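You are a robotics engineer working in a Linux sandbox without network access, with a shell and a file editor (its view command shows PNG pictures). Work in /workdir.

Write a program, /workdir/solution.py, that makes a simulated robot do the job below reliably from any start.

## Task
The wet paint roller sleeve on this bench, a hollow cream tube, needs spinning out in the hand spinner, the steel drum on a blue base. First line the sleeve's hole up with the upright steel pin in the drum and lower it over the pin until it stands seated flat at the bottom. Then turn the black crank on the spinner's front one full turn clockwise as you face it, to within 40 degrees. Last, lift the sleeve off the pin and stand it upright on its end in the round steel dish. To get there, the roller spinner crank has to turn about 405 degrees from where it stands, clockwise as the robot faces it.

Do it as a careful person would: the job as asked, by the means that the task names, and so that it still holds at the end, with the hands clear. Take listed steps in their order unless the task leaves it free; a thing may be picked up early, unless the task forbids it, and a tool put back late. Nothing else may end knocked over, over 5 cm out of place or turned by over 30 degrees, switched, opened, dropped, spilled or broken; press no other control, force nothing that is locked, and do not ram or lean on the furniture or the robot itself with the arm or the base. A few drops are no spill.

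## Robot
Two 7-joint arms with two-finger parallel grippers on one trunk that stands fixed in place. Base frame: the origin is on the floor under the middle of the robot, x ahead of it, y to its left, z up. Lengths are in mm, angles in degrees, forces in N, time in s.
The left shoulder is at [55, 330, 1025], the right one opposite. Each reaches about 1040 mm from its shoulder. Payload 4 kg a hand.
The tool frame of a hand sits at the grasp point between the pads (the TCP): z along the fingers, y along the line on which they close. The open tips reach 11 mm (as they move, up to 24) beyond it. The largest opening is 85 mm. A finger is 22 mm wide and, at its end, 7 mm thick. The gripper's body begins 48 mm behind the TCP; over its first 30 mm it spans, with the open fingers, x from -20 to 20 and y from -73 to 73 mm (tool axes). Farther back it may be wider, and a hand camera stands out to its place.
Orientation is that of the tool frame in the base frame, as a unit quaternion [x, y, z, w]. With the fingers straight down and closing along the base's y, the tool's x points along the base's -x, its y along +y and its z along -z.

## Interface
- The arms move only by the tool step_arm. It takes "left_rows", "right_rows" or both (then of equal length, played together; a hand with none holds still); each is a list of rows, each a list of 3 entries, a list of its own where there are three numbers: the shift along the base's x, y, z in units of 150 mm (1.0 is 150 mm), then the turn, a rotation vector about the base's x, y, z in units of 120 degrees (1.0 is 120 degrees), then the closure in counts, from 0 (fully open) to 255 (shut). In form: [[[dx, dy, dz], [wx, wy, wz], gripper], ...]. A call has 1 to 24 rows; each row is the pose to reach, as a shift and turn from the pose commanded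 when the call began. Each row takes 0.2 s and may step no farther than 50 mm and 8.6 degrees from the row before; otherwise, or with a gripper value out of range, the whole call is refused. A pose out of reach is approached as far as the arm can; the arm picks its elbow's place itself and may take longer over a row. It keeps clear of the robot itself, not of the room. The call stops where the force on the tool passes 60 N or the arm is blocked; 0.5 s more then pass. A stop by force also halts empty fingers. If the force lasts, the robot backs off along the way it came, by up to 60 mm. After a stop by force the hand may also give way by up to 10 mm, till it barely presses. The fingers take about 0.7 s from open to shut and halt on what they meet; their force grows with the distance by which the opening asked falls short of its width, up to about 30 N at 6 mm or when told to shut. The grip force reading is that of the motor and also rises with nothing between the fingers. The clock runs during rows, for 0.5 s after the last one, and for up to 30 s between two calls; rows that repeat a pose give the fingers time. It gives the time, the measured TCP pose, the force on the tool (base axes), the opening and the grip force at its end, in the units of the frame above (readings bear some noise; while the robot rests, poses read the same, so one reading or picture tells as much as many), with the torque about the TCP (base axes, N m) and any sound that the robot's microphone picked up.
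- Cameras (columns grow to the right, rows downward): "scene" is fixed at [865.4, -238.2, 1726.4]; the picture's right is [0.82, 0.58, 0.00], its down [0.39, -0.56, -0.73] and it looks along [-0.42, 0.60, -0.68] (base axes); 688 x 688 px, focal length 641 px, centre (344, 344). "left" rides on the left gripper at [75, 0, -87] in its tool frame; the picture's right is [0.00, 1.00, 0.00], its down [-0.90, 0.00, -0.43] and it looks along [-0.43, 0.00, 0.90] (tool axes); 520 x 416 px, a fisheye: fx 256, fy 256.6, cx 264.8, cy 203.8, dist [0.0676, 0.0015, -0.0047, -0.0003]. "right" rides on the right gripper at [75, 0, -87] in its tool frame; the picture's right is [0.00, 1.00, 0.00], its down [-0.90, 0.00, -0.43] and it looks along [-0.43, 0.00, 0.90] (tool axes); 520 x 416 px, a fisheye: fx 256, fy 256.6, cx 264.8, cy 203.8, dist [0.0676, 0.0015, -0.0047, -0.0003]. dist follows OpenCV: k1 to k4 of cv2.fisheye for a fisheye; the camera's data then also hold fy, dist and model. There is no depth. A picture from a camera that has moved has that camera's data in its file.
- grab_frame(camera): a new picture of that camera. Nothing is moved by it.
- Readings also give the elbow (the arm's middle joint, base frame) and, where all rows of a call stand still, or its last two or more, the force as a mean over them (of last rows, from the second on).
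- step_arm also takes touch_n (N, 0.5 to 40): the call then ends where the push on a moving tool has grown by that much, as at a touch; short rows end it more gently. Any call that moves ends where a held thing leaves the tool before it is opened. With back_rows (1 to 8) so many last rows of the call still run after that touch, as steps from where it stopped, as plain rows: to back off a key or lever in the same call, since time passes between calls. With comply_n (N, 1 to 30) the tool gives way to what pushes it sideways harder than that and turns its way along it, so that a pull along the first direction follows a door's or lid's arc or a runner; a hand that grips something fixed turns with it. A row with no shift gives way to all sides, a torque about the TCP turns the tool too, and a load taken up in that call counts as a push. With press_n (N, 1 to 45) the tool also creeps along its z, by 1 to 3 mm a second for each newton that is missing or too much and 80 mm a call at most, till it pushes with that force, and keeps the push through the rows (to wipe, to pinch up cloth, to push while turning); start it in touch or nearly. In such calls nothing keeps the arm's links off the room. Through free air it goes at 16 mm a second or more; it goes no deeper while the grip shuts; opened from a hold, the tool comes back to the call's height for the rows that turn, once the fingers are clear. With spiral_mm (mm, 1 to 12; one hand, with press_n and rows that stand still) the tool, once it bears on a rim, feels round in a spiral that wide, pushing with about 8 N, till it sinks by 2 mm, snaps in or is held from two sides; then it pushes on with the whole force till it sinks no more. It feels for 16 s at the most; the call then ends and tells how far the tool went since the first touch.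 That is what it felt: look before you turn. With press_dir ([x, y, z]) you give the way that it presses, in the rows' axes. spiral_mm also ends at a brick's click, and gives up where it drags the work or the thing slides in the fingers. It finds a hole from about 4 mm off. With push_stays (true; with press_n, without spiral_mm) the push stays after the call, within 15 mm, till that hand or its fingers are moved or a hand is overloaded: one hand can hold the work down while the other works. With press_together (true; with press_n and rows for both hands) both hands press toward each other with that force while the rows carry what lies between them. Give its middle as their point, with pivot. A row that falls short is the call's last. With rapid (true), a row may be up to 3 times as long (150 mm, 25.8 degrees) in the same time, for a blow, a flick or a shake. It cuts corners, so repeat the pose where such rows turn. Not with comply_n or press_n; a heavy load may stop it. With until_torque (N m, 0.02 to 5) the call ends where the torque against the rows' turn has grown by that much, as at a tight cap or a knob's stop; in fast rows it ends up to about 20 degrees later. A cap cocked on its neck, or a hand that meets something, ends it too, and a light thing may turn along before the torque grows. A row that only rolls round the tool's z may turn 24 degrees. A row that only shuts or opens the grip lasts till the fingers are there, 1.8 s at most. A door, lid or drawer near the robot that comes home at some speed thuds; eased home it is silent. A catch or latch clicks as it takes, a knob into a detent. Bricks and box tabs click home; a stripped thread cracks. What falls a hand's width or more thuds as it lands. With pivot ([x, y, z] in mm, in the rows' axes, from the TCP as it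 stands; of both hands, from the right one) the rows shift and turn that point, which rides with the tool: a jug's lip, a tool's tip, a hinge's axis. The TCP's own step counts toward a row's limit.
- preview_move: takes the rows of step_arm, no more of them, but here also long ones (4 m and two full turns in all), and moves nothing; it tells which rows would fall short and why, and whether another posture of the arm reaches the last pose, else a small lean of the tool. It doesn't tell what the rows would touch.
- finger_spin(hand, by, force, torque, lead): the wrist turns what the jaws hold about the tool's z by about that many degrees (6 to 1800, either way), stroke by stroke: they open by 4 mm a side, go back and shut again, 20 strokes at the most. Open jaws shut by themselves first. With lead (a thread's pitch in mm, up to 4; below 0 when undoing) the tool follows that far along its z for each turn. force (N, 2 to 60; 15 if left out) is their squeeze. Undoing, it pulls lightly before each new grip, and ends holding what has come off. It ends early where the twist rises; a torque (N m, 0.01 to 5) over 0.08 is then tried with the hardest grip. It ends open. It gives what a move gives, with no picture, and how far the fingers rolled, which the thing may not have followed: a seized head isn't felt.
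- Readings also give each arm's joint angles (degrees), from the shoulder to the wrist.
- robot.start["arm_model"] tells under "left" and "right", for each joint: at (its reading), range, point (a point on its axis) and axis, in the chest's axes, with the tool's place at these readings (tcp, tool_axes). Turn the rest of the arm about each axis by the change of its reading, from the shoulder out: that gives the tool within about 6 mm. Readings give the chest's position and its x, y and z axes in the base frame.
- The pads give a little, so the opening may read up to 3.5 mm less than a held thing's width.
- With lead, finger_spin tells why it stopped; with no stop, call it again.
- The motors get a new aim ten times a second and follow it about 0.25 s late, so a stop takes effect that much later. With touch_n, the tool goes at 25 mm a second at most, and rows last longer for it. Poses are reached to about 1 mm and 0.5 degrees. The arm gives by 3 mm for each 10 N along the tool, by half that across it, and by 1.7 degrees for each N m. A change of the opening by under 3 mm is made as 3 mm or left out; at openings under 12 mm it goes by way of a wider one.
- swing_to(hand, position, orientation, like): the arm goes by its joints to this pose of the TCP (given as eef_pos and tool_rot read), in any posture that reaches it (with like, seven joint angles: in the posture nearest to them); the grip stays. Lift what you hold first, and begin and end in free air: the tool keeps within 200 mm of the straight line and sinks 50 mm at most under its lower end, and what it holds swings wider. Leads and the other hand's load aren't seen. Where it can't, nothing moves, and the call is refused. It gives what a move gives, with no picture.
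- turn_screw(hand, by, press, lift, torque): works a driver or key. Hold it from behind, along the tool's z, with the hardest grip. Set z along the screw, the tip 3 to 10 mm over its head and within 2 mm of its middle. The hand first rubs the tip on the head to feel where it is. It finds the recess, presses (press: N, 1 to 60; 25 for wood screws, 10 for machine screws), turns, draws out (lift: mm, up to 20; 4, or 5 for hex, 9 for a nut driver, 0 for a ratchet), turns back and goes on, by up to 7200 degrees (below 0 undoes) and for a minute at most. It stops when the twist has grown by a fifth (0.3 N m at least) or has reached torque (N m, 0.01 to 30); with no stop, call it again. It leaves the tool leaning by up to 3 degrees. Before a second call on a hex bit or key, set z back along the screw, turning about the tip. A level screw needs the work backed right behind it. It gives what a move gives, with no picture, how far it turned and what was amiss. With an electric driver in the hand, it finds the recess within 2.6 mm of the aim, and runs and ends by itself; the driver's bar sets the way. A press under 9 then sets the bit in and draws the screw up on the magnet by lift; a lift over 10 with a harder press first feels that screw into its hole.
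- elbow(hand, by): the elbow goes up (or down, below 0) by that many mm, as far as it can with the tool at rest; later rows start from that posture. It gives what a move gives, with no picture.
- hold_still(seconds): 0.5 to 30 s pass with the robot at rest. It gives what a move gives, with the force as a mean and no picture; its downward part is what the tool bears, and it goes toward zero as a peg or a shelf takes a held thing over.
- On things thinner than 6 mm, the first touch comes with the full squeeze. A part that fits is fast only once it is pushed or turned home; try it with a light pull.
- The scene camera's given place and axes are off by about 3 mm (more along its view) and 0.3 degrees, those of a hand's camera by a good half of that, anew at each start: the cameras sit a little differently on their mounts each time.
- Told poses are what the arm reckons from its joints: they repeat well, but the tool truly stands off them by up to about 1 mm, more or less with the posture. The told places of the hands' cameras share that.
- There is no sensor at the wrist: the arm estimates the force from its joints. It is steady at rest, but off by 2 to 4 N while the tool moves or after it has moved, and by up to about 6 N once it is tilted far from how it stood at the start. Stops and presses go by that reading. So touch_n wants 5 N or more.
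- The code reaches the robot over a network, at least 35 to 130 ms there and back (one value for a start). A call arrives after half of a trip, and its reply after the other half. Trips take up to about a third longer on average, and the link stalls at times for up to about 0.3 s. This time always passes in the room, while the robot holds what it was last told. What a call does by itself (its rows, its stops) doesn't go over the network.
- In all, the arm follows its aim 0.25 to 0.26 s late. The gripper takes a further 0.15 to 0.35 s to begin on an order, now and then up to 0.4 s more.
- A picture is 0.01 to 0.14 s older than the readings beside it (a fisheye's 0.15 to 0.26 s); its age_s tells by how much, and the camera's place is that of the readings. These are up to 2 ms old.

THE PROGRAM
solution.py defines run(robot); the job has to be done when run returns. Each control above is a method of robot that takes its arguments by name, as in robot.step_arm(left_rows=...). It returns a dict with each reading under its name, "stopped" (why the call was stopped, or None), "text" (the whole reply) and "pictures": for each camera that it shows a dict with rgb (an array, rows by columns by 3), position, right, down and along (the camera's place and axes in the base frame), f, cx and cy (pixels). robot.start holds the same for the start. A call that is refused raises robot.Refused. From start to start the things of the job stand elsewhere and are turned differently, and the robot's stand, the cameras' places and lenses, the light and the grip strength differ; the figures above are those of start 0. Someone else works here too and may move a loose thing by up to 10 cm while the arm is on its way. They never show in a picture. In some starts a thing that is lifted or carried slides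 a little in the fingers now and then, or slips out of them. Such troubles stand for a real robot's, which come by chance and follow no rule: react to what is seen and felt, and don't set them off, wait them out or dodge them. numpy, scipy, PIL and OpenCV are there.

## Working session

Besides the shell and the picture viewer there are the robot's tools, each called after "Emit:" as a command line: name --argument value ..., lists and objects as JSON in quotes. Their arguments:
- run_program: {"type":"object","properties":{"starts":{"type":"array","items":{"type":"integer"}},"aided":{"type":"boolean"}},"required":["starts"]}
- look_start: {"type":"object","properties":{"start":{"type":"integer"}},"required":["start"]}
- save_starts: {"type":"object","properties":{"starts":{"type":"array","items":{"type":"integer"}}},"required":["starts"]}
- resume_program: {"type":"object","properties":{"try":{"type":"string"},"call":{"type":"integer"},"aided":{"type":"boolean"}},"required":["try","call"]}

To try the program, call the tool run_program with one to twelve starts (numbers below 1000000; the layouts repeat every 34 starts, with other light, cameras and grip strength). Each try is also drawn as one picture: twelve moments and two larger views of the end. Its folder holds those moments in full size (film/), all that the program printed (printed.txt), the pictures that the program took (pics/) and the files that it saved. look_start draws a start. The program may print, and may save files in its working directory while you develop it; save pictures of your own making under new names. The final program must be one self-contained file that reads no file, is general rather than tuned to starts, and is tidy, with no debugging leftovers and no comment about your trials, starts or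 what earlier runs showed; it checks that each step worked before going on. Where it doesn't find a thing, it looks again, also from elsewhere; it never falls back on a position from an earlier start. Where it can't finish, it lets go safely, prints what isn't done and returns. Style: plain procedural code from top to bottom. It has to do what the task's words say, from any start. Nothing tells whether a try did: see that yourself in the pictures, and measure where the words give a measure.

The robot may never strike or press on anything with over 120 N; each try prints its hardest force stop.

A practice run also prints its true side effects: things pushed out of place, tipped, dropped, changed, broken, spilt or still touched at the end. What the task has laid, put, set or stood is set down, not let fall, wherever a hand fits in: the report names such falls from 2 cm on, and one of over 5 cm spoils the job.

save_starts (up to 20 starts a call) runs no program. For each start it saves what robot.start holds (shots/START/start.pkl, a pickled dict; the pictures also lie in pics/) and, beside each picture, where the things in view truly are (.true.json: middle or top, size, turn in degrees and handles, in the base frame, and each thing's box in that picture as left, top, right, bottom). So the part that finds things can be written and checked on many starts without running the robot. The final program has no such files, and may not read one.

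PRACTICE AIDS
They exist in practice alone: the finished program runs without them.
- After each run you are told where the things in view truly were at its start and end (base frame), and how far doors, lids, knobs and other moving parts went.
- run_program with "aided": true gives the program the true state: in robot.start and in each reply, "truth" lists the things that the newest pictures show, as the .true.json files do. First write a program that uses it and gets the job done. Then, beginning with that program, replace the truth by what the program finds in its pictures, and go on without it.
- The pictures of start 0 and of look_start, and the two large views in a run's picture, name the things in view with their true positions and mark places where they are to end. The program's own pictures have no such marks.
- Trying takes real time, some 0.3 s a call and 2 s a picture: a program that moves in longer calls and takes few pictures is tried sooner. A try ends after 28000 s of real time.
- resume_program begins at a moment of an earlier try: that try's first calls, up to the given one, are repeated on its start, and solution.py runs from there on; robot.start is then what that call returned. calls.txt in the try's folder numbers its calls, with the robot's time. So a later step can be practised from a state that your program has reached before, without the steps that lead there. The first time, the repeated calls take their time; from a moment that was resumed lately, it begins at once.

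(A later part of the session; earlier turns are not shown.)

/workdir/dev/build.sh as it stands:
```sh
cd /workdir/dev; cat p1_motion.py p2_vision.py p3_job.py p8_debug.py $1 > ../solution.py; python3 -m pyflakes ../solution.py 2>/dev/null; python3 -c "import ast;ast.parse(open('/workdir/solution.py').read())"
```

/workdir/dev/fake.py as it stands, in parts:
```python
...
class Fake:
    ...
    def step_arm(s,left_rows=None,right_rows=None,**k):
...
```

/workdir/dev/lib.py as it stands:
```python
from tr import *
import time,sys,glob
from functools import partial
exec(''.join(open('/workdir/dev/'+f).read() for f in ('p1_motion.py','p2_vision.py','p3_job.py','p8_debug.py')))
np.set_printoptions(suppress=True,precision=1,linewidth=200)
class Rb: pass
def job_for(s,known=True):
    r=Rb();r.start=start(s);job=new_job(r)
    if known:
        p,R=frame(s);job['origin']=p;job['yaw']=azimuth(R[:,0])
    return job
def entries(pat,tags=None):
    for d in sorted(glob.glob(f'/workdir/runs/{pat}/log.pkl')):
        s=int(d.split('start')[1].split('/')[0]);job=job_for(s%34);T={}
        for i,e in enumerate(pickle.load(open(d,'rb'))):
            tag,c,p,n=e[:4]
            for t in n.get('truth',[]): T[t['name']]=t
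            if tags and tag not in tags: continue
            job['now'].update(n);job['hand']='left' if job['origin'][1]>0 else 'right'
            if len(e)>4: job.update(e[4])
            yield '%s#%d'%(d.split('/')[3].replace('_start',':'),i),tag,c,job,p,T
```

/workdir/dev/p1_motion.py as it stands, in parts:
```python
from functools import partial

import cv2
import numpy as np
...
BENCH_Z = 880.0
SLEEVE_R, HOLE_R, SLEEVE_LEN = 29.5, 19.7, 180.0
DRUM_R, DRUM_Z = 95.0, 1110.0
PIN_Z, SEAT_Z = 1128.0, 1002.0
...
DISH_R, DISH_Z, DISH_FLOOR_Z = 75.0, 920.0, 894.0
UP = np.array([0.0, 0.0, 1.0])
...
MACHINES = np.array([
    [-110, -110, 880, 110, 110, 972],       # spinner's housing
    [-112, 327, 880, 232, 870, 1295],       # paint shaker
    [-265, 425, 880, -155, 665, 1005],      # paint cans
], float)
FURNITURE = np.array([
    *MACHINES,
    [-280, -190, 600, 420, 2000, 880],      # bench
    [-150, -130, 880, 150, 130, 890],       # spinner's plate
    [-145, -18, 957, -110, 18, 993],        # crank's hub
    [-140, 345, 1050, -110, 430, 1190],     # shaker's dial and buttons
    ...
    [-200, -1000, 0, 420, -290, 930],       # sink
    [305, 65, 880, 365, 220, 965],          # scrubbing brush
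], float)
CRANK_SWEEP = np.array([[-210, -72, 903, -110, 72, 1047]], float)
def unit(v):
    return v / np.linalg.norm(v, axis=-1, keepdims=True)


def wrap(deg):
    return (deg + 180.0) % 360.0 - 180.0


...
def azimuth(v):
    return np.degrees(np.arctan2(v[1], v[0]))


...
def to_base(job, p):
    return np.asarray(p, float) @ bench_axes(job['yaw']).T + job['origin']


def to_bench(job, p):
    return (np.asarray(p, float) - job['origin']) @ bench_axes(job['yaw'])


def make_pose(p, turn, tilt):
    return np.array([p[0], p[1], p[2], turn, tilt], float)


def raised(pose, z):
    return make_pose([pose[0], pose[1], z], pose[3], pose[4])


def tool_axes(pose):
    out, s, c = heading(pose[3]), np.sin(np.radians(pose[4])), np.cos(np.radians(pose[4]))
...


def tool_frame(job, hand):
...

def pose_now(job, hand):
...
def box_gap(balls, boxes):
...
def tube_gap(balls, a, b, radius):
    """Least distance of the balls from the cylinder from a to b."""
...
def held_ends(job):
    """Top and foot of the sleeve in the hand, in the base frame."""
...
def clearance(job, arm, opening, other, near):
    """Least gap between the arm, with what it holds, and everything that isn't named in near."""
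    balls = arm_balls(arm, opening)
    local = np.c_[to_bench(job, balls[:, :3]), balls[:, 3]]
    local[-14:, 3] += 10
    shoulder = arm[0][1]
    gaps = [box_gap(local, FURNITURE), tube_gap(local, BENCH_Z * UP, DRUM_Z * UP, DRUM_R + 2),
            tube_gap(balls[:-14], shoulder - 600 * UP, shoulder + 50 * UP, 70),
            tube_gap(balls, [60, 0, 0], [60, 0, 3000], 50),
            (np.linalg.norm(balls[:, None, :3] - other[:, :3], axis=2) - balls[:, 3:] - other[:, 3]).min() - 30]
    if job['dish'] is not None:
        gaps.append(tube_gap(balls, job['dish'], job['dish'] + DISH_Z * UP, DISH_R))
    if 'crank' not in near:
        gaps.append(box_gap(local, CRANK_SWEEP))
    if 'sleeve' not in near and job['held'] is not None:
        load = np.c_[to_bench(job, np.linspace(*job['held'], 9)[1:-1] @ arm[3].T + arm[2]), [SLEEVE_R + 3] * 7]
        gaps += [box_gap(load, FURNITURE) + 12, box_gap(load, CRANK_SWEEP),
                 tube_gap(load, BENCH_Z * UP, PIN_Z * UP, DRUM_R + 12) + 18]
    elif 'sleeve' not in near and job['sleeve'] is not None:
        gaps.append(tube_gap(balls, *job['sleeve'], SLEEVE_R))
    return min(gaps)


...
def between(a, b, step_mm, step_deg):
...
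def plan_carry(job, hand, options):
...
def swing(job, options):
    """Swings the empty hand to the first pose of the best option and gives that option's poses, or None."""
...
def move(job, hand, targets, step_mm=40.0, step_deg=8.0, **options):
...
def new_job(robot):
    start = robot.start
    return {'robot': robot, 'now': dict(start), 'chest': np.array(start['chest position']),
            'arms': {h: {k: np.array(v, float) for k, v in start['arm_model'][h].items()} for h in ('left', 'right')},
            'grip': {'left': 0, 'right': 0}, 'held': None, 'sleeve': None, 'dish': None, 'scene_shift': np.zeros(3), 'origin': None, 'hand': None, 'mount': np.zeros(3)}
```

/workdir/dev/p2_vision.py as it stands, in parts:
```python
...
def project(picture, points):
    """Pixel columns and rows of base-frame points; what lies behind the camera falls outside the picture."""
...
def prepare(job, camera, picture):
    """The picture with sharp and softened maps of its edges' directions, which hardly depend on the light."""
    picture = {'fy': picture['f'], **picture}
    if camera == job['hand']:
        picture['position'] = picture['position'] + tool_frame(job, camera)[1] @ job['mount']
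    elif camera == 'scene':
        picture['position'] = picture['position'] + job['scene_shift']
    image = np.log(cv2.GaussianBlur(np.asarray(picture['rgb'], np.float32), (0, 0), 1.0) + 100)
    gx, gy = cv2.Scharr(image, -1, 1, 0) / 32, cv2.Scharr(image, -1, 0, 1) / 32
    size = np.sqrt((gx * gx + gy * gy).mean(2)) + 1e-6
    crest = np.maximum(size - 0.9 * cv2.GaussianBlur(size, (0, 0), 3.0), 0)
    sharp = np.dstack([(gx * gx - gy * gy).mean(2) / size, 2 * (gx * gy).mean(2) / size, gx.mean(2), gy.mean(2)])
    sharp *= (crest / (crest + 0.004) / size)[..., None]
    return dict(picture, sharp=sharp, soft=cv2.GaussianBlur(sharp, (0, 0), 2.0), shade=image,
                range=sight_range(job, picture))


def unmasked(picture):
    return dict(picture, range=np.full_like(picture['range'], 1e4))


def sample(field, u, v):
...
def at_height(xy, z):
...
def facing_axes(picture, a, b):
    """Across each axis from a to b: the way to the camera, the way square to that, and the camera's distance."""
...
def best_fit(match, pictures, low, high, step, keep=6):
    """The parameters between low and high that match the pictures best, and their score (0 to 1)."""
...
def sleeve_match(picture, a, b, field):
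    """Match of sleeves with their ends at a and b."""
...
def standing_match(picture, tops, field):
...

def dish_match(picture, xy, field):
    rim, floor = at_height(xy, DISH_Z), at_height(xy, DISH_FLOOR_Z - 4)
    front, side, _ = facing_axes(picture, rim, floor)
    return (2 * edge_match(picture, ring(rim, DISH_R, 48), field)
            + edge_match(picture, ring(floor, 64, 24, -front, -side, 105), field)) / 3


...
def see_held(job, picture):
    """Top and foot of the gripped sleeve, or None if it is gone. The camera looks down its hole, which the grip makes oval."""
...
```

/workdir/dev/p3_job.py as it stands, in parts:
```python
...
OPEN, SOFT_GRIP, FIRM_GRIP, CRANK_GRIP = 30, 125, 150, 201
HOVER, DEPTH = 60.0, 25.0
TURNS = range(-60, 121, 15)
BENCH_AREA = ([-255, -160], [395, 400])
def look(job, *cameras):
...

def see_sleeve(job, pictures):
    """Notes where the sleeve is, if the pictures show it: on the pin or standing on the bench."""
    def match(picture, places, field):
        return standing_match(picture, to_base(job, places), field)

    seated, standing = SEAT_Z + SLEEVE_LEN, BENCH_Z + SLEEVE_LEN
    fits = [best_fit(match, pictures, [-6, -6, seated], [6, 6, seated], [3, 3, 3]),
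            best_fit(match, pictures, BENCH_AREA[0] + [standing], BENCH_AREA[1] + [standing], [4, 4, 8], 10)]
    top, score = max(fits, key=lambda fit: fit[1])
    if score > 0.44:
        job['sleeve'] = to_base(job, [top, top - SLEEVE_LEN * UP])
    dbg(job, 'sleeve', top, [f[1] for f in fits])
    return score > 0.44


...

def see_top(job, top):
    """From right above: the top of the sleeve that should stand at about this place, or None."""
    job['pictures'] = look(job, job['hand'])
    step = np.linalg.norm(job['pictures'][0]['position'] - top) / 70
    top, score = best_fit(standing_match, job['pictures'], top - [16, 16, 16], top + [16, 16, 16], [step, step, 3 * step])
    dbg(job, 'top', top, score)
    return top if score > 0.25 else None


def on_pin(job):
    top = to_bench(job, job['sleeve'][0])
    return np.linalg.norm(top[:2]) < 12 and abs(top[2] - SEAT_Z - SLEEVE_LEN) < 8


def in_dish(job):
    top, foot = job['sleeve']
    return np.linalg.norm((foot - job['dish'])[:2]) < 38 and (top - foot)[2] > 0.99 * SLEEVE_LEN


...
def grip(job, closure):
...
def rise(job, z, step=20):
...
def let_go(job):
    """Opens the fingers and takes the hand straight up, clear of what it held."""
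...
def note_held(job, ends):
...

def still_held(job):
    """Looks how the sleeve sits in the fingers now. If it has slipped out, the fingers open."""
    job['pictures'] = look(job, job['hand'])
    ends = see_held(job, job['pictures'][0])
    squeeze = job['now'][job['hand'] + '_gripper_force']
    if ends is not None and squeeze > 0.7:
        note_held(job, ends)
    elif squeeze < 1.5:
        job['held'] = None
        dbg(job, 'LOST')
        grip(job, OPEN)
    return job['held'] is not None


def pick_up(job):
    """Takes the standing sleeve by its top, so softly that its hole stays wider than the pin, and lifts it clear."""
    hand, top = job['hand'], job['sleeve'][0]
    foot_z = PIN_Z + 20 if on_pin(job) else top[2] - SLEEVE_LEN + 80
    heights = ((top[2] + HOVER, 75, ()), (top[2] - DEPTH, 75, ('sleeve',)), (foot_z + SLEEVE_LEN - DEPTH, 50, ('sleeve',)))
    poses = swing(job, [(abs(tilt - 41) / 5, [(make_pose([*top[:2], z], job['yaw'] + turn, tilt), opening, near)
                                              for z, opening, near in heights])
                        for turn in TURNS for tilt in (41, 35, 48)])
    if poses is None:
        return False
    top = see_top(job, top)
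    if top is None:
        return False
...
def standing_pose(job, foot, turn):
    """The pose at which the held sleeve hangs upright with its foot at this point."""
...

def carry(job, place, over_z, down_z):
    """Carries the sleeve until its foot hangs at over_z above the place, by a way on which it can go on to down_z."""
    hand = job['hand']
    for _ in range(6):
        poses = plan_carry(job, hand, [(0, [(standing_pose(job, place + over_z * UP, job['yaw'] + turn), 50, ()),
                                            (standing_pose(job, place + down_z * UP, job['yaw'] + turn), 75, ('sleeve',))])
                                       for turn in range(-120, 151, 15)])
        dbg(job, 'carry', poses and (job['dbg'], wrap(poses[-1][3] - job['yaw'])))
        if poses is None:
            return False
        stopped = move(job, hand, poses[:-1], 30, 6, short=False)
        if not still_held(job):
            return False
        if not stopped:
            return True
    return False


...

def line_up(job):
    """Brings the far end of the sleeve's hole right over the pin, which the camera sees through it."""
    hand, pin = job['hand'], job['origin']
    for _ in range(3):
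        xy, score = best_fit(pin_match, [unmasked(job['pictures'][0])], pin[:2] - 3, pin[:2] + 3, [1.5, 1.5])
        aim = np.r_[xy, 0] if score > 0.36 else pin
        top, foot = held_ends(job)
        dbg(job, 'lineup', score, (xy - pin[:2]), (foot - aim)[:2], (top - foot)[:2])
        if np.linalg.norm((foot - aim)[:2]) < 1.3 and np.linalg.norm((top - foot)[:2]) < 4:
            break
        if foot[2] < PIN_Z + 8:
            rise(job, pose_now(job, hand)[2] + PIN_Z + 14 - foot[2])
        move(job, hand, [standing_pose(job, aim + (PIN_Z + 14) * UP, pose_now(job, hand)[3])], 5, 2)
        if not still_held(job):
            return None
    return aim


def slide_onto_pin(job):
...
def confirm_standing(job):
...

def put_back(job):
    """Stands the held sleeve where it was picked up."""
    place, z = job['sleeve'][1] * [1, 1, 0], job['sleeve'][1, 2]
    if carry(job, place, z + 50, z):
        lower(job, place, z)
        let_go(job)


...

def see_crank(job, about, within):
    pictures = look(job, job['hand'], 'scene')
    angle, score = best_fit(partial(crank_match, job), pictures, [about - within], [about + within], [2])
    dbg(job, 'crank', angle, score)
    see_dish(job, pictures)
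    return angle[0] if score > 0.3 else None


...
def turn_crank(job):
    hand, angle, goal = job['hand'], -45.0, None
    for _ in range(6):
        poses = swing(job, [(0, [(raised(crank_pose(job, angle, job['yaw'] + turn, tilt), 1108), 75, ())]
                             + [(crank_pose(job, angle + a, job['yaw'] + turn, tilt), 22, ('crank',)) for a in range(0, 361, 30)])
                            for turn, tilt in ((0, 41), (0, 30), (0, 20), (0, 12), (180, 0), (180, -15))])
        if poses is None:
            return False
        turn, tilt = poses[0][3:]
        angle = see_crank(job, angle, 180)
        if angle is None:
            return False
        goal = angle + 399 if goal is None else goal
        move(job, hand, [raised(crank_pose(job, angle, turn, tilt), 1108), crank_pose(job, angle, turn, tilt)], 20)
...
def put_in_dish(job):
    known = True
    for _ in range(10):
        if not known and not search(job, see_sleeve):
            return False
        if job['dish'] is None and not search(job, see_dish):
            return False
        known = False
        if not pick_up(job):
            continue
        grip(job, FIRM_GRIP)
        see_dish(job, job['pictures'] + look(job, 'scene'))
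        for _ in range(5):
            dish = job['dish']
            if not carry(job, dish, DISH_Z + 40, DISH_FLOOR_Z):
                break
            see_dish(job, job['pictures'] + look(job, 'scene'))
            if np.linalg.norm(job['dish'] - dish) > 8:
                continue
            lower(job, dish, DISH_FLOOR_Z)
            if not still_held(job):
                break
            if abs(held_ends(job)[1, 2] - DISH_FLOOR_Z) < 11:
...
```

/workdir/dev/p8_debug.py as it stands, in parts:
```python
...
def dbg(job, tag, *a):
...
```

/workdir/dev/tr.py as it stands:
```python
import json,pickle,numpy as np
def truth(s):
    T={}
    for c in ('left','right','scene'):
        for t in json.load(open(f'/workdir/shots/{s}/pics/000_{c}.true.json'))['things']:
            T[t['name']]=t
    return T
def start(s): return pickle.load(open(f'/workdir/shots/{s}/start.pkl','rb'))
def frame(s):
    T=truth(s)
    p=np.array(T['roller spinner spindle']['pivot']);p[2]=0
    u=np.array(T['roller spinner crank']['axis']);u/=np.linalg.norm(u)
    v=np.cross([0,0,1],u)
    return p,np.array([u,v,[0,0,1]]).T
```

View /workdir/dev/v.jpg

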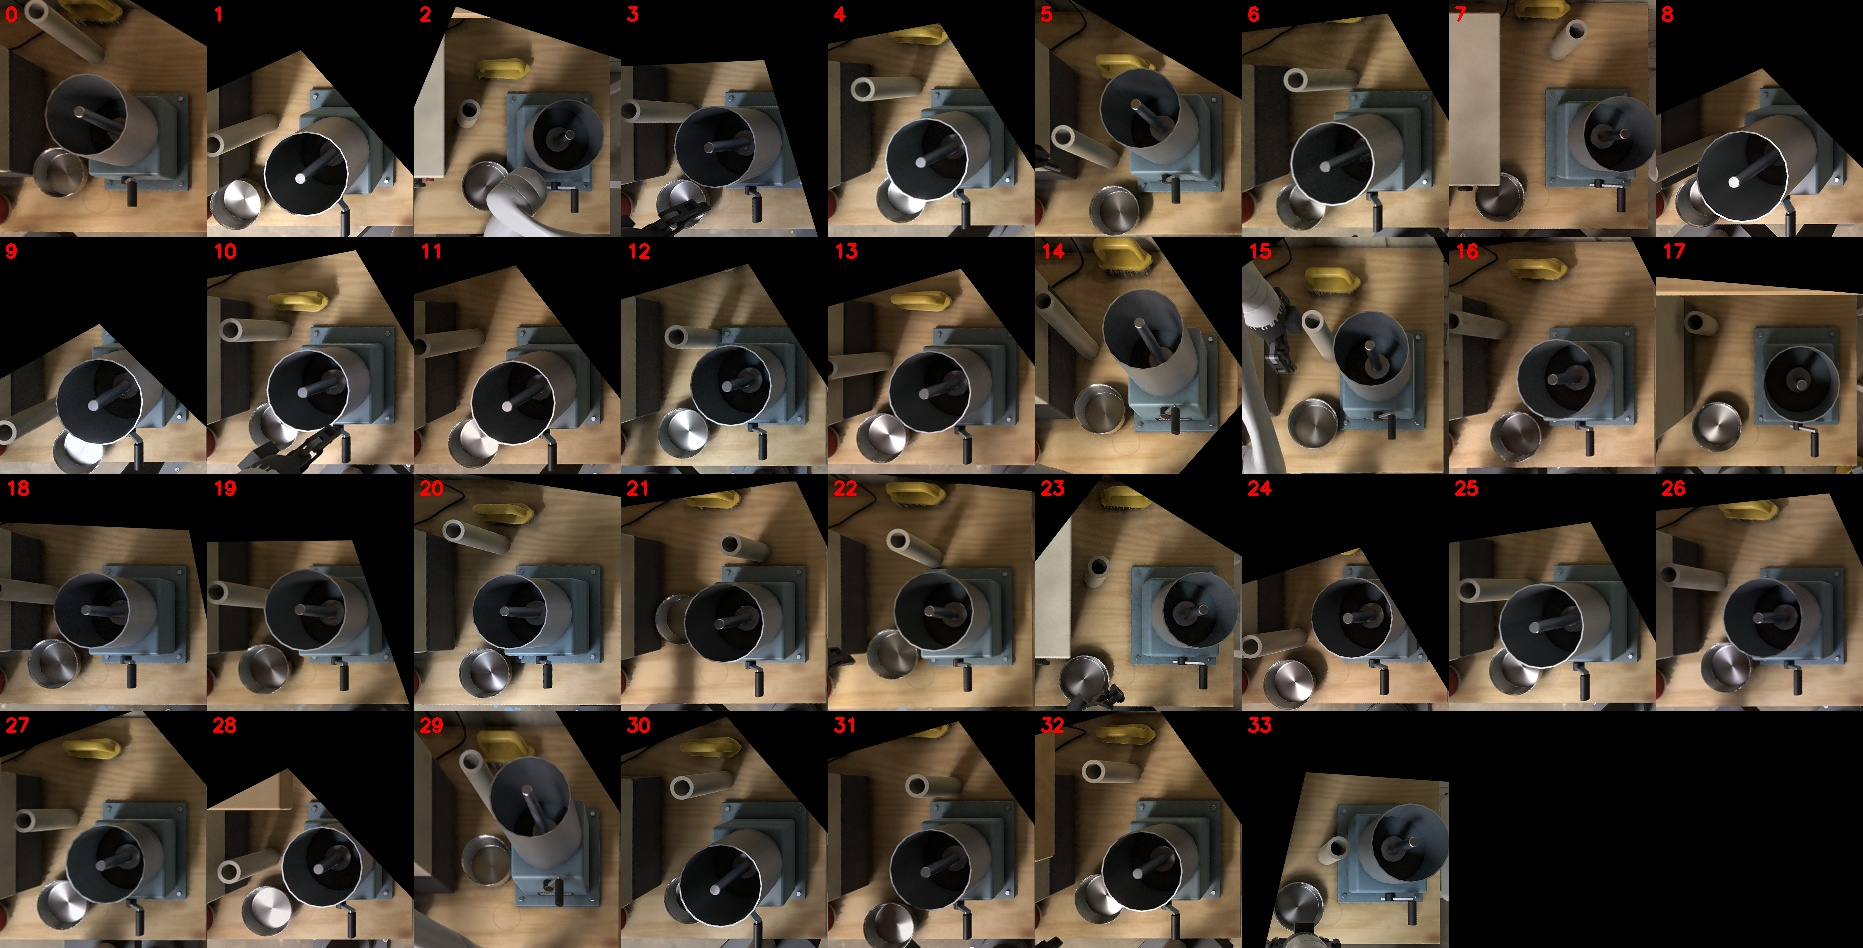

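```bash
cd /workdir/dev && cp p1_motion.py p1.bak && cp p2_vision.py p2.bak && cp p3_job.py p3.bak && python3 - <<'E'
s=open('p1_motion.py').read()
s=s.replace("""    [305, 65, 880, 365, 220, 965],          # scrubbing brush
""","")
s=s.replace("""    gaps = [box_gap(local, FURNITURE), tube_gap(local, BENCH_Z * UP, DRUM_Z * UP, DRUM_R + 2),
""","""    boxes = np.vstack([FURNITURE, job['brush']])
    gaps = [box_gap(local, boxes), tube_gap(local, BENCH_Z * UP, DRUM_Z * UP, DRUM_R + 2),
""")
s=s.replace("gaps += [box_gap(load, FURNITURE) + 12,","gaps += [box_gap(load, boxes) + 12,")
s=s.replace("'mount': np.zeros(3)}","'mount': np.zeros(3), 'brush': np.zeros((0, 6))}")
open('p1_motion.py','w').write(s)

s=open('p2_vision.py').read()
s=s.replace(", shade=image,\n                range=",", range=")
s=s.replace('''def dish_match(''','''def refit_sleeve(pictures, a, b, low, high, step):
    """The ends of the sleeve that matches best near the one from a to b, and its score.

    Varied are a's shift along the axis, toward the first camera and across, then the axis' lean in these two ways."""
    axes = np.vstack([unit(b - a), *facing_axes(pictures[0], a[None], b[None])[:2]])

    def ends(changes):
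        first, (lean, across) = a + changes[:, :3] @ axes, np.radians(changes[:, 3:].T)
        return first, first + SLEEVE_LEN * unit(np.c_[np.cos(lean), np.sin(lean), np.tan(across)]) @ axes

    def match(picture, changes, field):
        first, second = ends(changes)
        level = np.linalg.norm((first - second)[:, :2], axis=1) / SLEEVE_LEN
        lowest = np.minimum(first[:, 2], second[:, 2]) - SLEEVE_R * level
        return sleeve_match(picture, first, second, field) * (lowest > BENCH_Z - 12)

    changes, score = best_fit(match, pictures, low, high, step, 10)
    return np.vstack(ends(changes[None])), score


def dish_match(''')
open('p2_vision.py','w').write(s)

s=open('p3_job.py').read()
a=s.index('def see_sleeve');b=s.index('def see_top')
s=s[:a]+'''def see_brush(job, pictures):
    """Notes a box round the yellow scrubbing brush, if the pictures show it."""
    places = np.dstack(np.meshgrid(*[np.arange(a, b + 25, 5.0) for a, b in zip(*BENCH_AREA)], [BENCH_Z + 35]))
    points, yellow, other = to_base(job, places), 0, 0
    for picture in pictures:
        u, v = project(picture, points)
        tint = np.log(sample(np.asarray(picture['rgb'], np.float32), u, v) + 10) @ [-1, 2, -1]
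        in_view = sample(picture['range'], u.round(), v.round()) > np.linalg.norm(points - picture['position'], axis=2)
        yellow, other = yellow + (in_view & (tint > 0.45)), other + (in_view & (tint <= 0.45))
    count, labels, stats, _ = cv2.connectedComponentsWithStats(np.uint8(yellow > other))
    if count > 1 and stats[1:, cv2.CC_STAT_AREA].max() > 60:
        patch = places[labels == 1 + stats[1:, cv2.CC_STAT_AREA].argmax()]
        job['brush'] = np.array([[*patch.min(0)[:2], BENCH_Z, *patch.max(0)[:2], BENCH_Z + 80]])
    dbg(job, 'brush', job['brush'])


def fallen_fits(job, pictures):
    """Guesses for a sleeve that lies on the bench, leans on something or has fallen into the drum, with their scores."""
    def flat_ends(places):
        middle, a = at_height(places, BENCH_Z + SLEEVE_R - 2), np.radians(places[:, 2])
        half = SLEEVE_LEN / 2 * np.c_[np.cos(a), np.sin(a), 0 * a]
        return to_base(job, middle - half), to_base(job, middle + half)

    def flat_match(picture, places, field):
        return sleeve_match(picture, *flat_ends(places), field)

    fits = []
    for index, picture in enumerate(pictures[:2]):
        views = pictures[index:] + pictures[:index]
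        place = best_fit(flat_match, [picture], BENCH_AREA[0] + [0], BENCH_AREA[1] + [171], [8, 8, 9], 30)[0]
        a, b = np.vstack(flat_ends(place[None]))
        fits.append(refit_sleeve(views, a, b, [-100, 0, 0, 0, 0], [280, 24, 0, 180, 0], [5, 12, 6, 3, 3]))
        top = job['origin'] + (DRUM_Z + 50) * UP
        top = best_fit(standing_match, [picture], top - [110, 110, 30], top + [110, 110, 30], [5, 5, 15])[0]
        fits.append(refit_sleeve(views, top, top - SLEEVE_LEN * UP, [-20, -12, 0, -42, -42], [20, 12, 0, 42, 42], [10, 6, 6, 6, 6]))
    return fits


def see_sleeve(job, pictures):
    """Notes where the sleeve is, if the pictures show it: on the pin, standing on the bench, or fallen."""
    def match(picture, places, field):
        return standing_match(picture, to_base(job, places), field)

    seated, standing = SEAT_Z + SLEEVE_LEN, BENCH_Z + SLEEVE_LEN
    fits = [best_fit(match, pictures, [-6, -6, seated], [6, 6, seated], [3, 3, 3]),
            best_fit(match, pictures, BENCH_AREA[0] + [standing], BENCH_AREA[1] + [standing], [4, 4, 8], 10)]
    fits = [(to_base(job, [top, top - SLEEVE_LEN * UP]), score) for top, score in fits]
    if max(score for _, score in fits) < 0.52:
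        fits += [(ends[np.argsort(-ends[:, 2])], score - 0.05) for ends, score in fallen_fits(job, pictures)]
    ends, score = max(fits, key=lambda fit: fit[1])
    if score > 0.44:
        job['sleeve'] = ends
        see_brush(job, pictures)
    dbg(job, 'sleeve', to_bench(job, ends.mean(0)), np.degrees(np.arccos(min(1, (ends[0] - ends[1])[2] / 180))), [f[1] for f in fits])
    return score > 0.44


def search(job, see):
    """Looks for a thing from where the hand is, then from other places over the bench."""
    pictures = look(job, job['hand'], 'scene')
    for spot in ([-20, 190, 1200], [-170, 150, 1200], [120, 170, 1180], [-20, -90, 1240], [200, -20, 1200]):
        if see(job, pictures):
            return True
        options = [(abs(turn - 15) / 30, [(make_pose(to_base(job, spot), job['yaw'] + turn, 41), 75, ())]) for turn in TURNS]
        swing(job, options)
        pictures = look(job, job['hand'], 'scene') + pictures[:1]
    return see(job, pictures)


'''+s[b:]

s=s.replace('''def in_dish(job):
    top, foot = job['sleeve']
    return np.linalg.norm((foot - job['dish'])[:2]) < 38 and (top - foot)[2] > 0.99 * SLEEVE_LEN
''','''def upright(job):
    top, foot = job['sleeve']
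    return (top - foot)[2] > 0.99 * SLEEVE_LEN


def in_dish(job):
    return upright(job) and np.linalg.norm((job['sleeve'][1] - job['dish'])[:2]) < 38


def clear_height(job):
    """How high the sleeve's foot has to be lifted before it may be carried off."""
    foot = to_bench(job, job['sleeve'][1])
    return PIN_Z + 20 if np.linalg.norm(foot[:2]) < DRUM_R else foot[2] + 80
''')
s=s.replace("    foot_z = PIN_Z + 20 if on_pin(job) else top[2] - SLEEVE_LEN + 80\n","    foot_z = clear_height(job)\n")
s=s.replace("""    return np.linalg.norm(top[:2]) < 12 and abs(top[2] - SEAT_Z - SLEEVE_LEN) < 8""","""    return upright(job) and np.linalg.norm(top[:2]) < 12 and abs(top[2] - SEAT_Z - SLEEVE_LEN) < 8""")

a=s.index('def carry');b=s.index('def line_up')
s=s[:a]+'''def carry(job, places, over_z, down_z):
    """Carries the sleeve until its foot hangs at over_z above one of the places, such that it can go on to down_z."""
    hand = job['hand']
    for _ in range(6):
        options = [(0, [(standing_pose(job, place + over_z * UP, job['yaw'] + turn), 50, ()),
                        (standing_pose(job, place + down_z * UP, job['yaw'] + turn), 75, ('sleeve',))])
                   for place in places for turn in range(-180, 180, 15)]
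        poses = plan_carry(job, hand, options)
        dbg(job, 'carry', poses and (job['dbg'], wrap(poses[-1][3] - job['yaw']), poses[-1][4]))
        arrived = not move(job, hand, poses[:-1], 30, 6, short=False) if poses else swing(job, options) is not None
        if not poses and not arrived:
            rise(job, min(pose_now(job, hand)[2] + 50, 1330))
        if not still_held(job):
            return False
        if arrived:
            return True
    return False


def lower(job, place, z):
    """Lowers the sleeve gently onto a floor at the height z, or until it touches; gives its foot's height."""
    hand = job['hand']
    pose = standing_pose(job, place + z * UP, pose_now(job, hand)[3])
    move(job, hand, [raised(pose, min(pose[2], z + SLEEVE_LEN - DEPTH) - 9)], 10, touch_n=7)
    dbg(job, 'lowered', held_ends(job)[1, 2])
    return held_ends(job)[1, 2]


'''+s[b:]

a=s.index('def still_held');b=s.index('def pick_up')
s=s[:a]+'''def still_held(job):
    """Looks how the sleeve sits in the fingers now. If it has slipped out, the fingers open."""
    hand = job['hand']
    job['pictures'] = look(job, hand)
    squeeze, (top, foot) = job['now'][hand + '_gripper_force'], held_ends(job)
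    hanging = (top - foot)[2] > 0.97 * SLEEVE_LEN and unit(job['pictures'][0]['position'] - top)[2] > 0.96
    ends = see_held(job, job['pictures'][0]) if hanging else None
    if squeeze < (1.5 if ends is None else 0.7):
        job['held'] = None
        dbg(job, 'LOST')
        grip(job, OPEN)
        return False
    if ends is None:
        job['held'] = None
        ends, score = refit_sleeve(look(job, hand, 'scene'), top, foot, [-12, -40, 0, -60, 0], [32, 40, 0, 60, 0], [4, 4, 2, 4, 1])
        dbg(job, 'held2', score, (ends - [top, foot]) @ tool_frame(job, hand)[1], squeeze)
        ends = ends if score > 0.35 else np.array([top, foot])
    note_held(job, ends)
    return True


'''+s[b:]

a=s.index('def put_back');b=s.index('def see_crank')
s=s[:a]+'''def set_aside(job):
    """Stands the held sleeve on a free spot of the bench and lets go of it."""
    hand = job['hand']
    spots = np.array([[u, v, BENCH_Z, 70] for u, v in ((160, 230), (90, 225), (20, 225), (-50, 225), (-120, 225))])
    places = [to_base(job, [*spot[:2], 0]) for spot in spots if box_gap(spot[None], np.vstack([MACHINES, job['brush']])) > 0]
    places = [place for place in places if job['dish'] is None or np.linalg.norm(place - job['dish']) > DISH_R + 60]
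    if not carry(job, places[:3], BENCH_Z + 45, BENCH_Z):
        return False
    place = min(places, key=lambda place: np.linalg.norm(place - held_ends(job)[1]))
    move(job, hand, [standing_pose(job, place + (BENCH_Z + 25) * UP, pose_now(job, hand)[3])], 10, 3)
    for _ in range(3):
        if lower(job, place, BENCH_Z) < BENCH_Z + 10:
            break
    let_go(job)
    return True


def fallen_pose(ends, way, slant, depth, back=0):
    """The pose that grips a fallen sleeve this far from its first end, with the fingers at this slant to its axis.

    way tells which way round the hand is turned; back draws the pose back along the fingers."""
    axis = unit(ends[0] - ends[1])
    pose = make_pose(ends[0] - depth * axis, azimuth(way * axis), slant - way * np.degrees(np.arccos(axis[2])))
    pose[2] = max(pose[2], BENCH_Z + SLEEVE_R)
    pose[:3] -= back * tool_axes(pose)[:, 2]
    return pose


def stand_up(job):
    """Takes the fallen sleeve with a firm grip and stands it on the bench."""
    hand, lift = job['hand'], clear_height(job) - job['sleeve'][1, 2] + 25
    grips, options = [], []
    for order, way, sign in product((1, -1), repeat=3):
        for slant, depth, extra in ((20, 28, 2), (45, 28, 2), (60, 50, 0), (75, 40, 2), (75, 70, 0), (90, 40, 3), (90, 70, 2), (105, 50, 8)):
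            ends = job['sleeve'][::order]
            pose = fallen_pose(ends, way, sign * slant, depth)
            if abs(pose[4]) < 70 and ends[0, 2] > ends[1, 2] - 80:
                grips.append((order, (way, sign * slant, depth)))
                options.append((extra + 1 - sign, [(fallen_pose(ends, *grips[-1][1], 85), 72, ()), (pose, 72, ('sleeve',)),
                                                   (raised(pose, pose[2] + lift), 45, ('sleeve',))]))
    poses = swing(job, options)
    if poses is None:
        return False
    order, hold = grips[[legs[0][0] is poses[0] for _, legs in options].index(True)]
    ends, score = refit_sleeve(look(job, hand, 'scene'), *job['sleeve'][::order], [-12, -12, -9, -6, -4], [12, 12, 9, 6, 4], [4, 6, 3, 3, 2])
    dbg(job, 'refit', score, ends - job['sleeve'][::order], hold)
    if score < 0.4:
        return False
    move(job, hand, [fallen_pose(ends, *hold, 60)], 15)
    if move(job, hand, [fallen_pose(ends, *hold)], 10, touch_n=12) and np.linalg.norm((pose_now(job, hand) - fallen_pose(ends, *hold))[:3]) > 8:
        move(job, hand, [poses[0]], 15)
        return False
    grip(job, FIRM_GRIP)
    note_held(job, ends)
    rise(job, poses[2][2], 15)
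    return still_held(job) and set_aside(job)


# ---------------------------------------------------------------- the steps of the job

def put_on_pin(job):
    known = see_sleeve(job, job['pictures'])
    for _ in range(ROUNDS):
        if not known and not search(job, see_sleeve):
            return False
        if on_pin(job):
            return True
        if upright(job):
            known = (pick_up(job) and carry(job, [job['origin']], PIN_Z + 20, SEAT_Z) and slide_onto_pin(job)
                     and confirm_standing(job))
        else:
            known = stand_up(job)
        if job['held'] is not None:
            known = set_aside(job)
        if job['held'] is not None:
            return False
    return False


'''+s[b:]
s=s.replace("((0, 41), (0, 30), (0, 20), (0, 12), (180, 0), (180, -15))","((0, 41), (0, 30), (0, 20), (180, -10), (180, -15), (180, -22))")
s=s.replace("carry(job, dish, DISH_Z","carry(job, [dish], DISH_Z")
s=s.replace("""        known = False
        if not pick_up(job):
""","""        if not upright(job):
            known = stand_up(job)
            continue
        known = False
        if not pick_up(job):
""")
s=s.replace("TURNS = range","ROUNDS = 12\nTURNS = range")
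open('p3_job.py','w').write(s)
s=open('p1_motion.py').read()
s=s.replace("from functools import partial\n","from functools import partial\nfrom itertools import product\n")
open('p1_motion.py','w').write(s)
E
cat > p9_exp.py <<'E'


# practice harness: drops the sleeve on purpose on the way to the pin
_carry = carry
DROPS = [0]
def carry(job, places, over_z, down_z):
    if down_z != SEAT_Z: return _carry(job, places, over_z, down_z)
    if DROPS[0] >= 4: raise SystemError('enough')
    DROPS[0] += 1
    hand = job['hand']
    rng = np.random.default_rng(int(abs(job['origin'][0]) * 1000) + DROPS[0])
    options = [(0, [(standing_pose(job, place + over_z * UP, job['yaw'] + turn), 50, ()),
                        (standing_pose(job, place + down_z * UP, job['yaw'] + turn), 75, ('sleeve',))])
                   for place in places for turn in range(-180, 180, 15)]
    targets = plan_carry(job, hand, options)[:-1]
    poses, last = [], pose_now(job, hand)
    for t in targets:
        poses += list(between(last, t, 30, 6)); last = t
    k = rng.integers(1, min(len(poses), 21) + 1)
    p, axes = tool_frame(job, hand)
    seq = (poses + poses[-1:] * 3)[:k + 3]
    rows = [[((pose[:3] - p) / 150).tolist(), (Rotation.from_matrix(tool_axes(pose) @ axes.T).as_rotvec(degrees=True) / 120).tolist(), SOFT_GRIP if i < k else 60] for i, pose in enumerate(seq)]
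    job['now'].update(job['robot'].step_arm(**{hand + '_rows': rows})); job['grip'][hand] = 60
    dbg(job, 'DROP', k, len(poses), to_bench(job, held_ends(job)[1]))
    return still_held(job)
E
sh build.sh p9_exp.py; cat > t_fall.py <<'E'
from lib import *
P=[]
for name,tag,c,job,p,T in entries('011_start7',('search',)):
    job['now']['truth']=list(T.values())
    P.append(prepare(job,c,p))
    if c=='scene':
        t=time.time();see_sleeve(job,P);print(time.time()-t);P=[]
E
python3 t_fall.py
```

```text
48 brush [360.0 70.0 880.0 415.0 225.0 960.0]
48 sleeve [292.2 50.1 906.4] 89.7 (0.08 0.23 0.34 0.26 0.47 0.22) | true [290.0 49.8 907.0] 90
7.478564262390137
54 brush [360.0 70.0 880.0 415.0 220.0 960.0]
54 sleeve [292.5 49.2 905.3] 89.9 (0.03 0.40 0.54 0.10 0.54 0.19) | true [290.0 49.8 907.0] 90
7.591477632522583
58 brush [355.0 70.0 880.0 415.0 220.0 960.0]
58 sleeve [292.3 49.5 905.8] 89.6 (0.06 0.29 0.56 0.24 0.56 0.16) | true [290.0 49.8 907.0] 90
7.379122972488403
64 brush [355.0 70.0 880.0 415.0 220.0 960.0]
64 sleeve [292.5 49.3 904.4] 89.8 (0.08 0.30 0.47 0.25 0.47 0.25) | true [290.0 49.8 907.0] 90
7.294788837432861
70 brush [360.0 70.0 880.0 415.0 225.0 960.0]
70 sleeve [292.1 50.1 906.6] 89.7 (0.07 0.25 0.52 0.20 0.52 0.20) | true [290.0 49.8 907.0] 90
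7.377135753631592
```

Emit:
run_program --starts '[10,9,12,15]' --aided true

```text
start 10: the program ran to its end; ended at 129 s after 60 calls; force stops 0; side effects: roller sleeve was dropped, not set down; wet roller sleeve was let fall 27 cm into its place; picture: runs/014_start10/film.png
truly, at the start (base frame, mm): wet roller sleeve middle [552.0, -604.0, 970.0], turned -119.0 degrees; roller spinner spindle floor top [296.0, -663.0, 1002.0], turned -135.0 degrees; roller spinner crank middle [171.0, -572.0, 999.0], turned to -45.0 degrees (shut 0.0, open 360.0); steel parts dish middle [347.0, -403.0, 901.0], turned 109.0 degrees; roller spinner spindle middle [296.0, -663.0, 1039.0], turned to -180.0 degrees (shut 0.0, open 360.0); paint shaker door middle [631.0, -162.0, 1131.0], turned to 0.0 degrees (shut 0.0, open 110.0); paint shaker timer dial middle [480.0, -302.0, 1160.0], turned to 0.0 degrees (shut 0.0, open 240.0); barn red paint can middle [487.0, -175.0, 941.0], turned -135.0 degrees; paint shaker start button middle [504.0, -292.0, 1070.0], slid to -0.0 (shut 0.0, open 4.0); sky blue paint can middle [578.0, -83.0, 941.0], turned -135.0 degrees; paint shaker stop button middle [469.0, -327.0, 1070.0], slid to -0.0 (shut 0.0, open 4.0)
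truly, at the end (base frame, mm): wet roller sleeve middle [662.0, -621.0, 907.0], turned 46.0 degrees; roller spinner spindle floor top [296.0, -663.0, 1002.0], turned -135.0 degrees; roller spinner crank middle [171.0, -572.0, 999.0], turned to -45.0 degrees (shut 0.0, open 360.0); steel parts dish middle [347.0, -403.0, 901.0], turned 109.0 degrees; paint shaker plug middle [751.0, -736.0, 1140.0], turned -135.0 degrees; paint shaker timer dial middle [480.0, -302.0, 1160.0], turned to 0.0 degrees (shut 0.0, open 240.0); roller spinner spindle middle [296.0, -663.0, 1039.0], turned to -180.0 degrees (shut 0.0, open 360.0); paint shaker handle middle [732.0, -312.0, 1341.0], turned to 0.0 degrees (shut 0.0, open 1440.0); paint shaker stop button middle [469.0, -327.0, 1070.0], slid to -0.0 (shut 0.0, open 4.0); paint shaker start button middle [504.0, -292.0, 1070.0], slid to -0.0 (shut 0.0, open 4.0); scrubbing brush middle [559.0, -727.0, 922.0], turned -139.0 degrees; paint shaker clamp plate middle [759.0, -285.0, 1177.0], slid to 0.0 (shut 0.0, open 50.0); paint shaker cord middle [759.0, -668.0, 948.0]
truly, parts that move: roller spinner crank turns from 0 (shut) to 360 (open) degrees: -45 at the start, -45 to -45 on the way, -45 at the end; roller spinner spindle turns from 0 (shut) to 360 (open) degrees: -180 at the start, -180 to -180 on the way, -180 at the end; paint shaker door turns from 0 (shut) to 110 (open) degrees: 0 at the start, 0 to 0 on the way, 0 at the end; paint shaker timer dial turns from 0 (shut) to 240 (open) degrees: 0 at the start, 0 to 0 on the way, 0 at the end; paint shaker start button slides from 0 (shut) to 4 (open) mm: -0 at the start, -0 to -0 on the way, -0 at the end; paint shaker stop button slides from 0 (shut) to 4 (open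) mm: -0 at the start, -0 to -0 on the way, -0 at the end; paint shaker cradle slides from -12 (shut) to 12 (open) mm: -0 at the start, -0 to -0 on the way, -0 at the end; paint shaker clamp plate slides from 0 (shut) to 50 (open) mm: 0 at the start, 0 to 0 on the way, 0 at the end
Not done: seating the sleeve on the pin, turning the crank, standing the sleeve in the dish. lost 1

start 9: the program ran to its end; ended at 108 s after 49 calls; force stops 0; side effects: roller sleeve was dropped, not set down; picture: runs/014_start9/film.png
truly, at the start (base frame, mm): wet roller sleeve middle [586.0, -2.0, 970.0], turned 65.0 degrees; roller spinner spindle floor top [678.0, -260.0, 1002.0], turned -90.0 degrees; roller spinner crank middle [526.0, -284.0, 999.0], turned to -45.0 degrees (shut 0.0, open 360.0); steel parts dish middle [459.0, -76.0, 901.0], turned 91.0 degrees; paint shaker timer dial middle [553.0, 125.0, 1160.0], turned to 0.0 degrees (shut 0.0, open 240.0); paint shaker stop button middle [563.0, 100.0, 1070.0], slid to -0.0 (shut 0.0, open 4.0); paint shaker start button middle [563.0, 150.0, 1070.0], slid to -0.0 (shut 0.0, open 4.0); barn red paint can middle [468.0, 220.0, 941.0], turned -90.0 degrees; roller spinner spindle middle [678.0, -260.0, 1039.0], turned to -180.0 degrees (shut 0.0, open 360.0); paint shaker door middle [561.0, 332.0, 1131.0], turned to 0.0 degrees (shut 0.0, open 110.0)
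truly, at the end (base frame, mm): wet roller sleeve middle [594.0, -18.0, 907.0], turned -134.0 degrees; roller spinner spindle floor top [678.0, -260.0, 1002.0], turned -90.0 degrees; roller spinner crank middle [526.0, -284.0, 999.0], turned to -45.0 degrees (shut 0.0, open 360.0); steel parts dish middle [459.0, -76.0, 901.0], turned 91.0 degrees; roller spinner spindle middle [678.0, -260.0, 1039.0], turned to -180.0 degrees (shut 0.0, open 360.0); paint shaker door middle [561.0, 332.0, 1131.0], turned to 0.0 degrees (shut 0.0, open 110.0); paint shaker timer dial middle [553.0, 125.0, 1160.0], turned to 0.0 degrees (shut 0.0, open 240.0); barn red paint can middle [468.0, 220.0, 941.0], turned -90.0 degrees; sky blue paint can middle [468.0, 350.0, 941.0], turned -90.0 degrees; paint shaker stop button middle [563.0, 100.0, 1070.0], slid to -0.0 (shut 0.0, open 4.0)
truly, parts that move: roller spinner crank turns from 0 (shut) to 360 (open) degrees: -45 at the start, -45 to -45 on the way, -45 at the end; paint shaker timer dial turns from 0 (shut) to 240 (open) degrees: 0 at the start, 0 to 0 on the way, 0 at the end; paint shaker stop button slides from 0 (shut) to 4 (open) mm: -0 at the start, -0 to -0 on the way, -0 at the end; paint shaker start button slides from 0 (shut) to 4 (open) mm: -0 at the start, -0 to -0 on the way, -0 at the end; roller spinner spindle turns from 0 (shut) to 360 (open) degrees: -180 at the start, -180 to -180 on the way, -180 at the end; paint shaker door turns from 0 (shut) to 110 (open) degrees: 0 at the start, 0 to 0 on the way, 0 at the end; paint shaker cradle slides from -12 (shut) to 12 (open) mm: -0 at the start, -0 to -0 on the way, -0 at the end; paint shaker handle turns from 0 (shut) to 1440 (open) degrees: 0 at the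 start, 0 to 0 on the way, 0 at the end
Not done: seating the sleeve on the pin, turning the crank, standing the sleeve in the dish. lost 1

start 12: the program ran to its end; ended at 286 s after 178 calls; force stops 0; side effects: roller sleeve is still touched; roller sleeve was dropped, not set down; wet roller sleeve was let fall 27 cm into its place; picture: runs/014_start12/film.png
truly, at the start (base frame, mm): wet roller sleeve middle [632.0, 489.0, 970.0], turned 136.0 degrees; roller spinner spindle floor top [663.0, 295.0, 1002.0], turned -45.0 degrees; roller spinner crank middle [572.0, 171.0, 999.0], turned to -45.0 degrees (shut 0.0, open 360.0); steel parts dish middle [383.0, 339.0, 901.0], turned 117.0 degrees; paint shaker timer dial middle [303.0, 479.0, 1160.0], turned to 0.0 degrees (shut 0.0, open 240.0); paint shaker stop button middle [328.0, 469.0, 1070.0], slid to -0.0 (shut 0.0, open 4.0); paint shaker start button middle [292.0, 504.0, 1070.0], slid to -0.0 (shut 0.0, open 4.0); paint shaker door middle [162.0, 631.0, 1131.0], turned to 0.0 degrees (shut 0.0, open 110.0); barn red paint can middle [175.0, 486.0, 941.0], turned -45.0 degrees; roller spinner spindle middle [663.0, 295.0, 1039.0], turned to -180.0 degrees (shut 0.0, open 360.0); paint shaker clamp plate middle [285.0, 759.0, 1177.0], slid to 0.0 (shut 0.0, open 50.0)
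truly, at the end (base frame, mm): wet roller sleeve middle [571.0, 515.0, 1053.0], turned -52.0 degrees; roller spinner spindle floor top [663.0, 295.0, 1002.0], turned -45.0 degrees; roller spinner crank middle [572.0, 171.0, 999.0], turned to -45.0 degrees (shut 0.0, open 360.0); steel parts dish middle [383.0, 339.0, 901.0], turned 117.0 degrees; roller spinner spindle middle [663.0, 295.0, 1039.0], turned to -180.0 degrees (shut 0.0, open 360.0); paint shaker plug middle [736.0, 750.0, 1140.0], turned -45.0 degrees; paint shaker cord middle [668.0, 759.0, 948.0]; scrubbing brush middle [810.0, 645.0, 922.0], turned -44.0 degrees; paint shaker door middle [162.0, 631.0, 1131.0], turned to 0.0 degrees (shut 0.0, open 110.0); barn red paint can middle [175.0, 486.0, 941.0], turned -45.0 degrees
truly, parts that move: roller spinner crank turns from 0 (shut) to 360 (open) degrees: -45 at the start, -45 to -45 on the way, -45 at the end; paint shaker timer dial turns from 0 (shut) to 240 (open) degrees: 0 at the start, 0 to 0 on the way, 0 at the end; paint shaker stop button slides from 0 (shut) to 4 (open) mm: -0 at the start, -0 to -0 on the way, -0 at the end; paint shaker start button slides from 0 (shut) to 4 (open) mm: -0 at the start, -0 to -0 on the way, -0 at the end; paint shaker door turns from 0 (shut) to 110 (open) degrees: 0 at the start, 0 to 0 on the way, 0 at the end; roller spinner spindle turns from 0 (shut) to 360 (open) degrees: -180 at the start, -180 to -180 on the way, -180 at the end; paint shaker clamp plate slides from 0 (shut) to 50 (open) mm: 0 at the start, 0 to 0 on the way, 0 at the end; paint shaker cradle slides from -12 (shut) to 12 (open) mm: -0 at the start, -0 to -0 on the way, -0 at the end
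 lost 4

start 15: the program ran to its end; ended at 144 s after 61 calls; force stops 0; side effects: roller sleeve was dropped, not set down; wet roller sleeve was let fall 26 cm into its place; picture: runs/014_start15/film.png
truly, at the start (base frame, mm): wet roller sleeve middle [50.0, 822.0, 970.0], turned -3.0 degrees; roller spinner spindle floor top [210.0, 728.0, 1002.0], turned 0.0 degrees; roller spinner crank middle [234.0, 576.0, 999.0], turned to -45.0 degrees (shut 0.0, open 360.0); steel parts dish middle [7.0, 588.0, 901.0], turned 0.0 degrees; roller spinner spindle middle [210.0, 728.0, 1039.0], turned to -180.0 degrees (shut 0.0, open 360.0); paint shaker timer dial middle [-175.0, 603.0, 1160.0], turned to 0.0 degrees (shut 0.0, open 240.0); paint shaker start button middle [-200.0, 613.0, 1070.0], slid to -0.0 (shut 0.0, open 4.0)
truly, at the end (base frame, mm): wet roller sleeve middle [74.0, 810.0, 974.0], turned 15.0 degrees; roller spinner spindle floor top [210.0, 728.0, 1002.0], turned 0.0 degrees; roller spinner crank middle [234.0, 576.0, 999.0], turned to -45.0 degrees (shut 0.0, open 360.0); steel parts dish middle [7.0, 588.0, 901.0], turned 0.0 degrees; roller spinner spindle middle [210.0, 728.0, 1039.0], turned to -180.0 degrees (shut 0.0, open 360.0); paint shaker plug middle [-60.0, 1101.0, 1140.0], turned 0.0 degrees; paint shaker stop button middle [-150.0, 613.0, 1070.0], slid to -0.0 (shut 0.0, open 4.0); scrubbing brush middle [67.0, 1018.0, 922.0], turned 0.0 degrees
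truly, parts that move: roller spinner crank turns from 0 (shut) to 360 (open) degrees: -45 at the start, -45 to -45 on the way, -45 at the end; roller spinner spindle turns from 0 (shut) to 360 (open) degrees: -180 at the start, -180 to -180 on the way, -180 at the end; paint shaker timer dial turns from 0 (shut) to 240 (open) degrees: 0 at the start, 0 to 0 on the way, 0 at the end; paint shaker start button slides from 0 (shut) to 4 (open) mm: -0 at the start, -0 to -0 on the way, -0 at the end; paint shaker stop button slides from 0 (shut) to 4 (open) mm: -0 at the start, -0 to -0 on the way, -0 at the end; paint shaker door turns from 0 (shut) to 110 (open) degrees: 0 at the start, 0 to 0 on the way, 0 at the end; paint shaker cradle slides from -12 (shut) to 12 (open) mm: -0 at the start, -0 to -0 on the way, -0 at the end
Not done: seating the sleeve on the pin, turning the crank, standing the sleeve in the dish. lost 1
```

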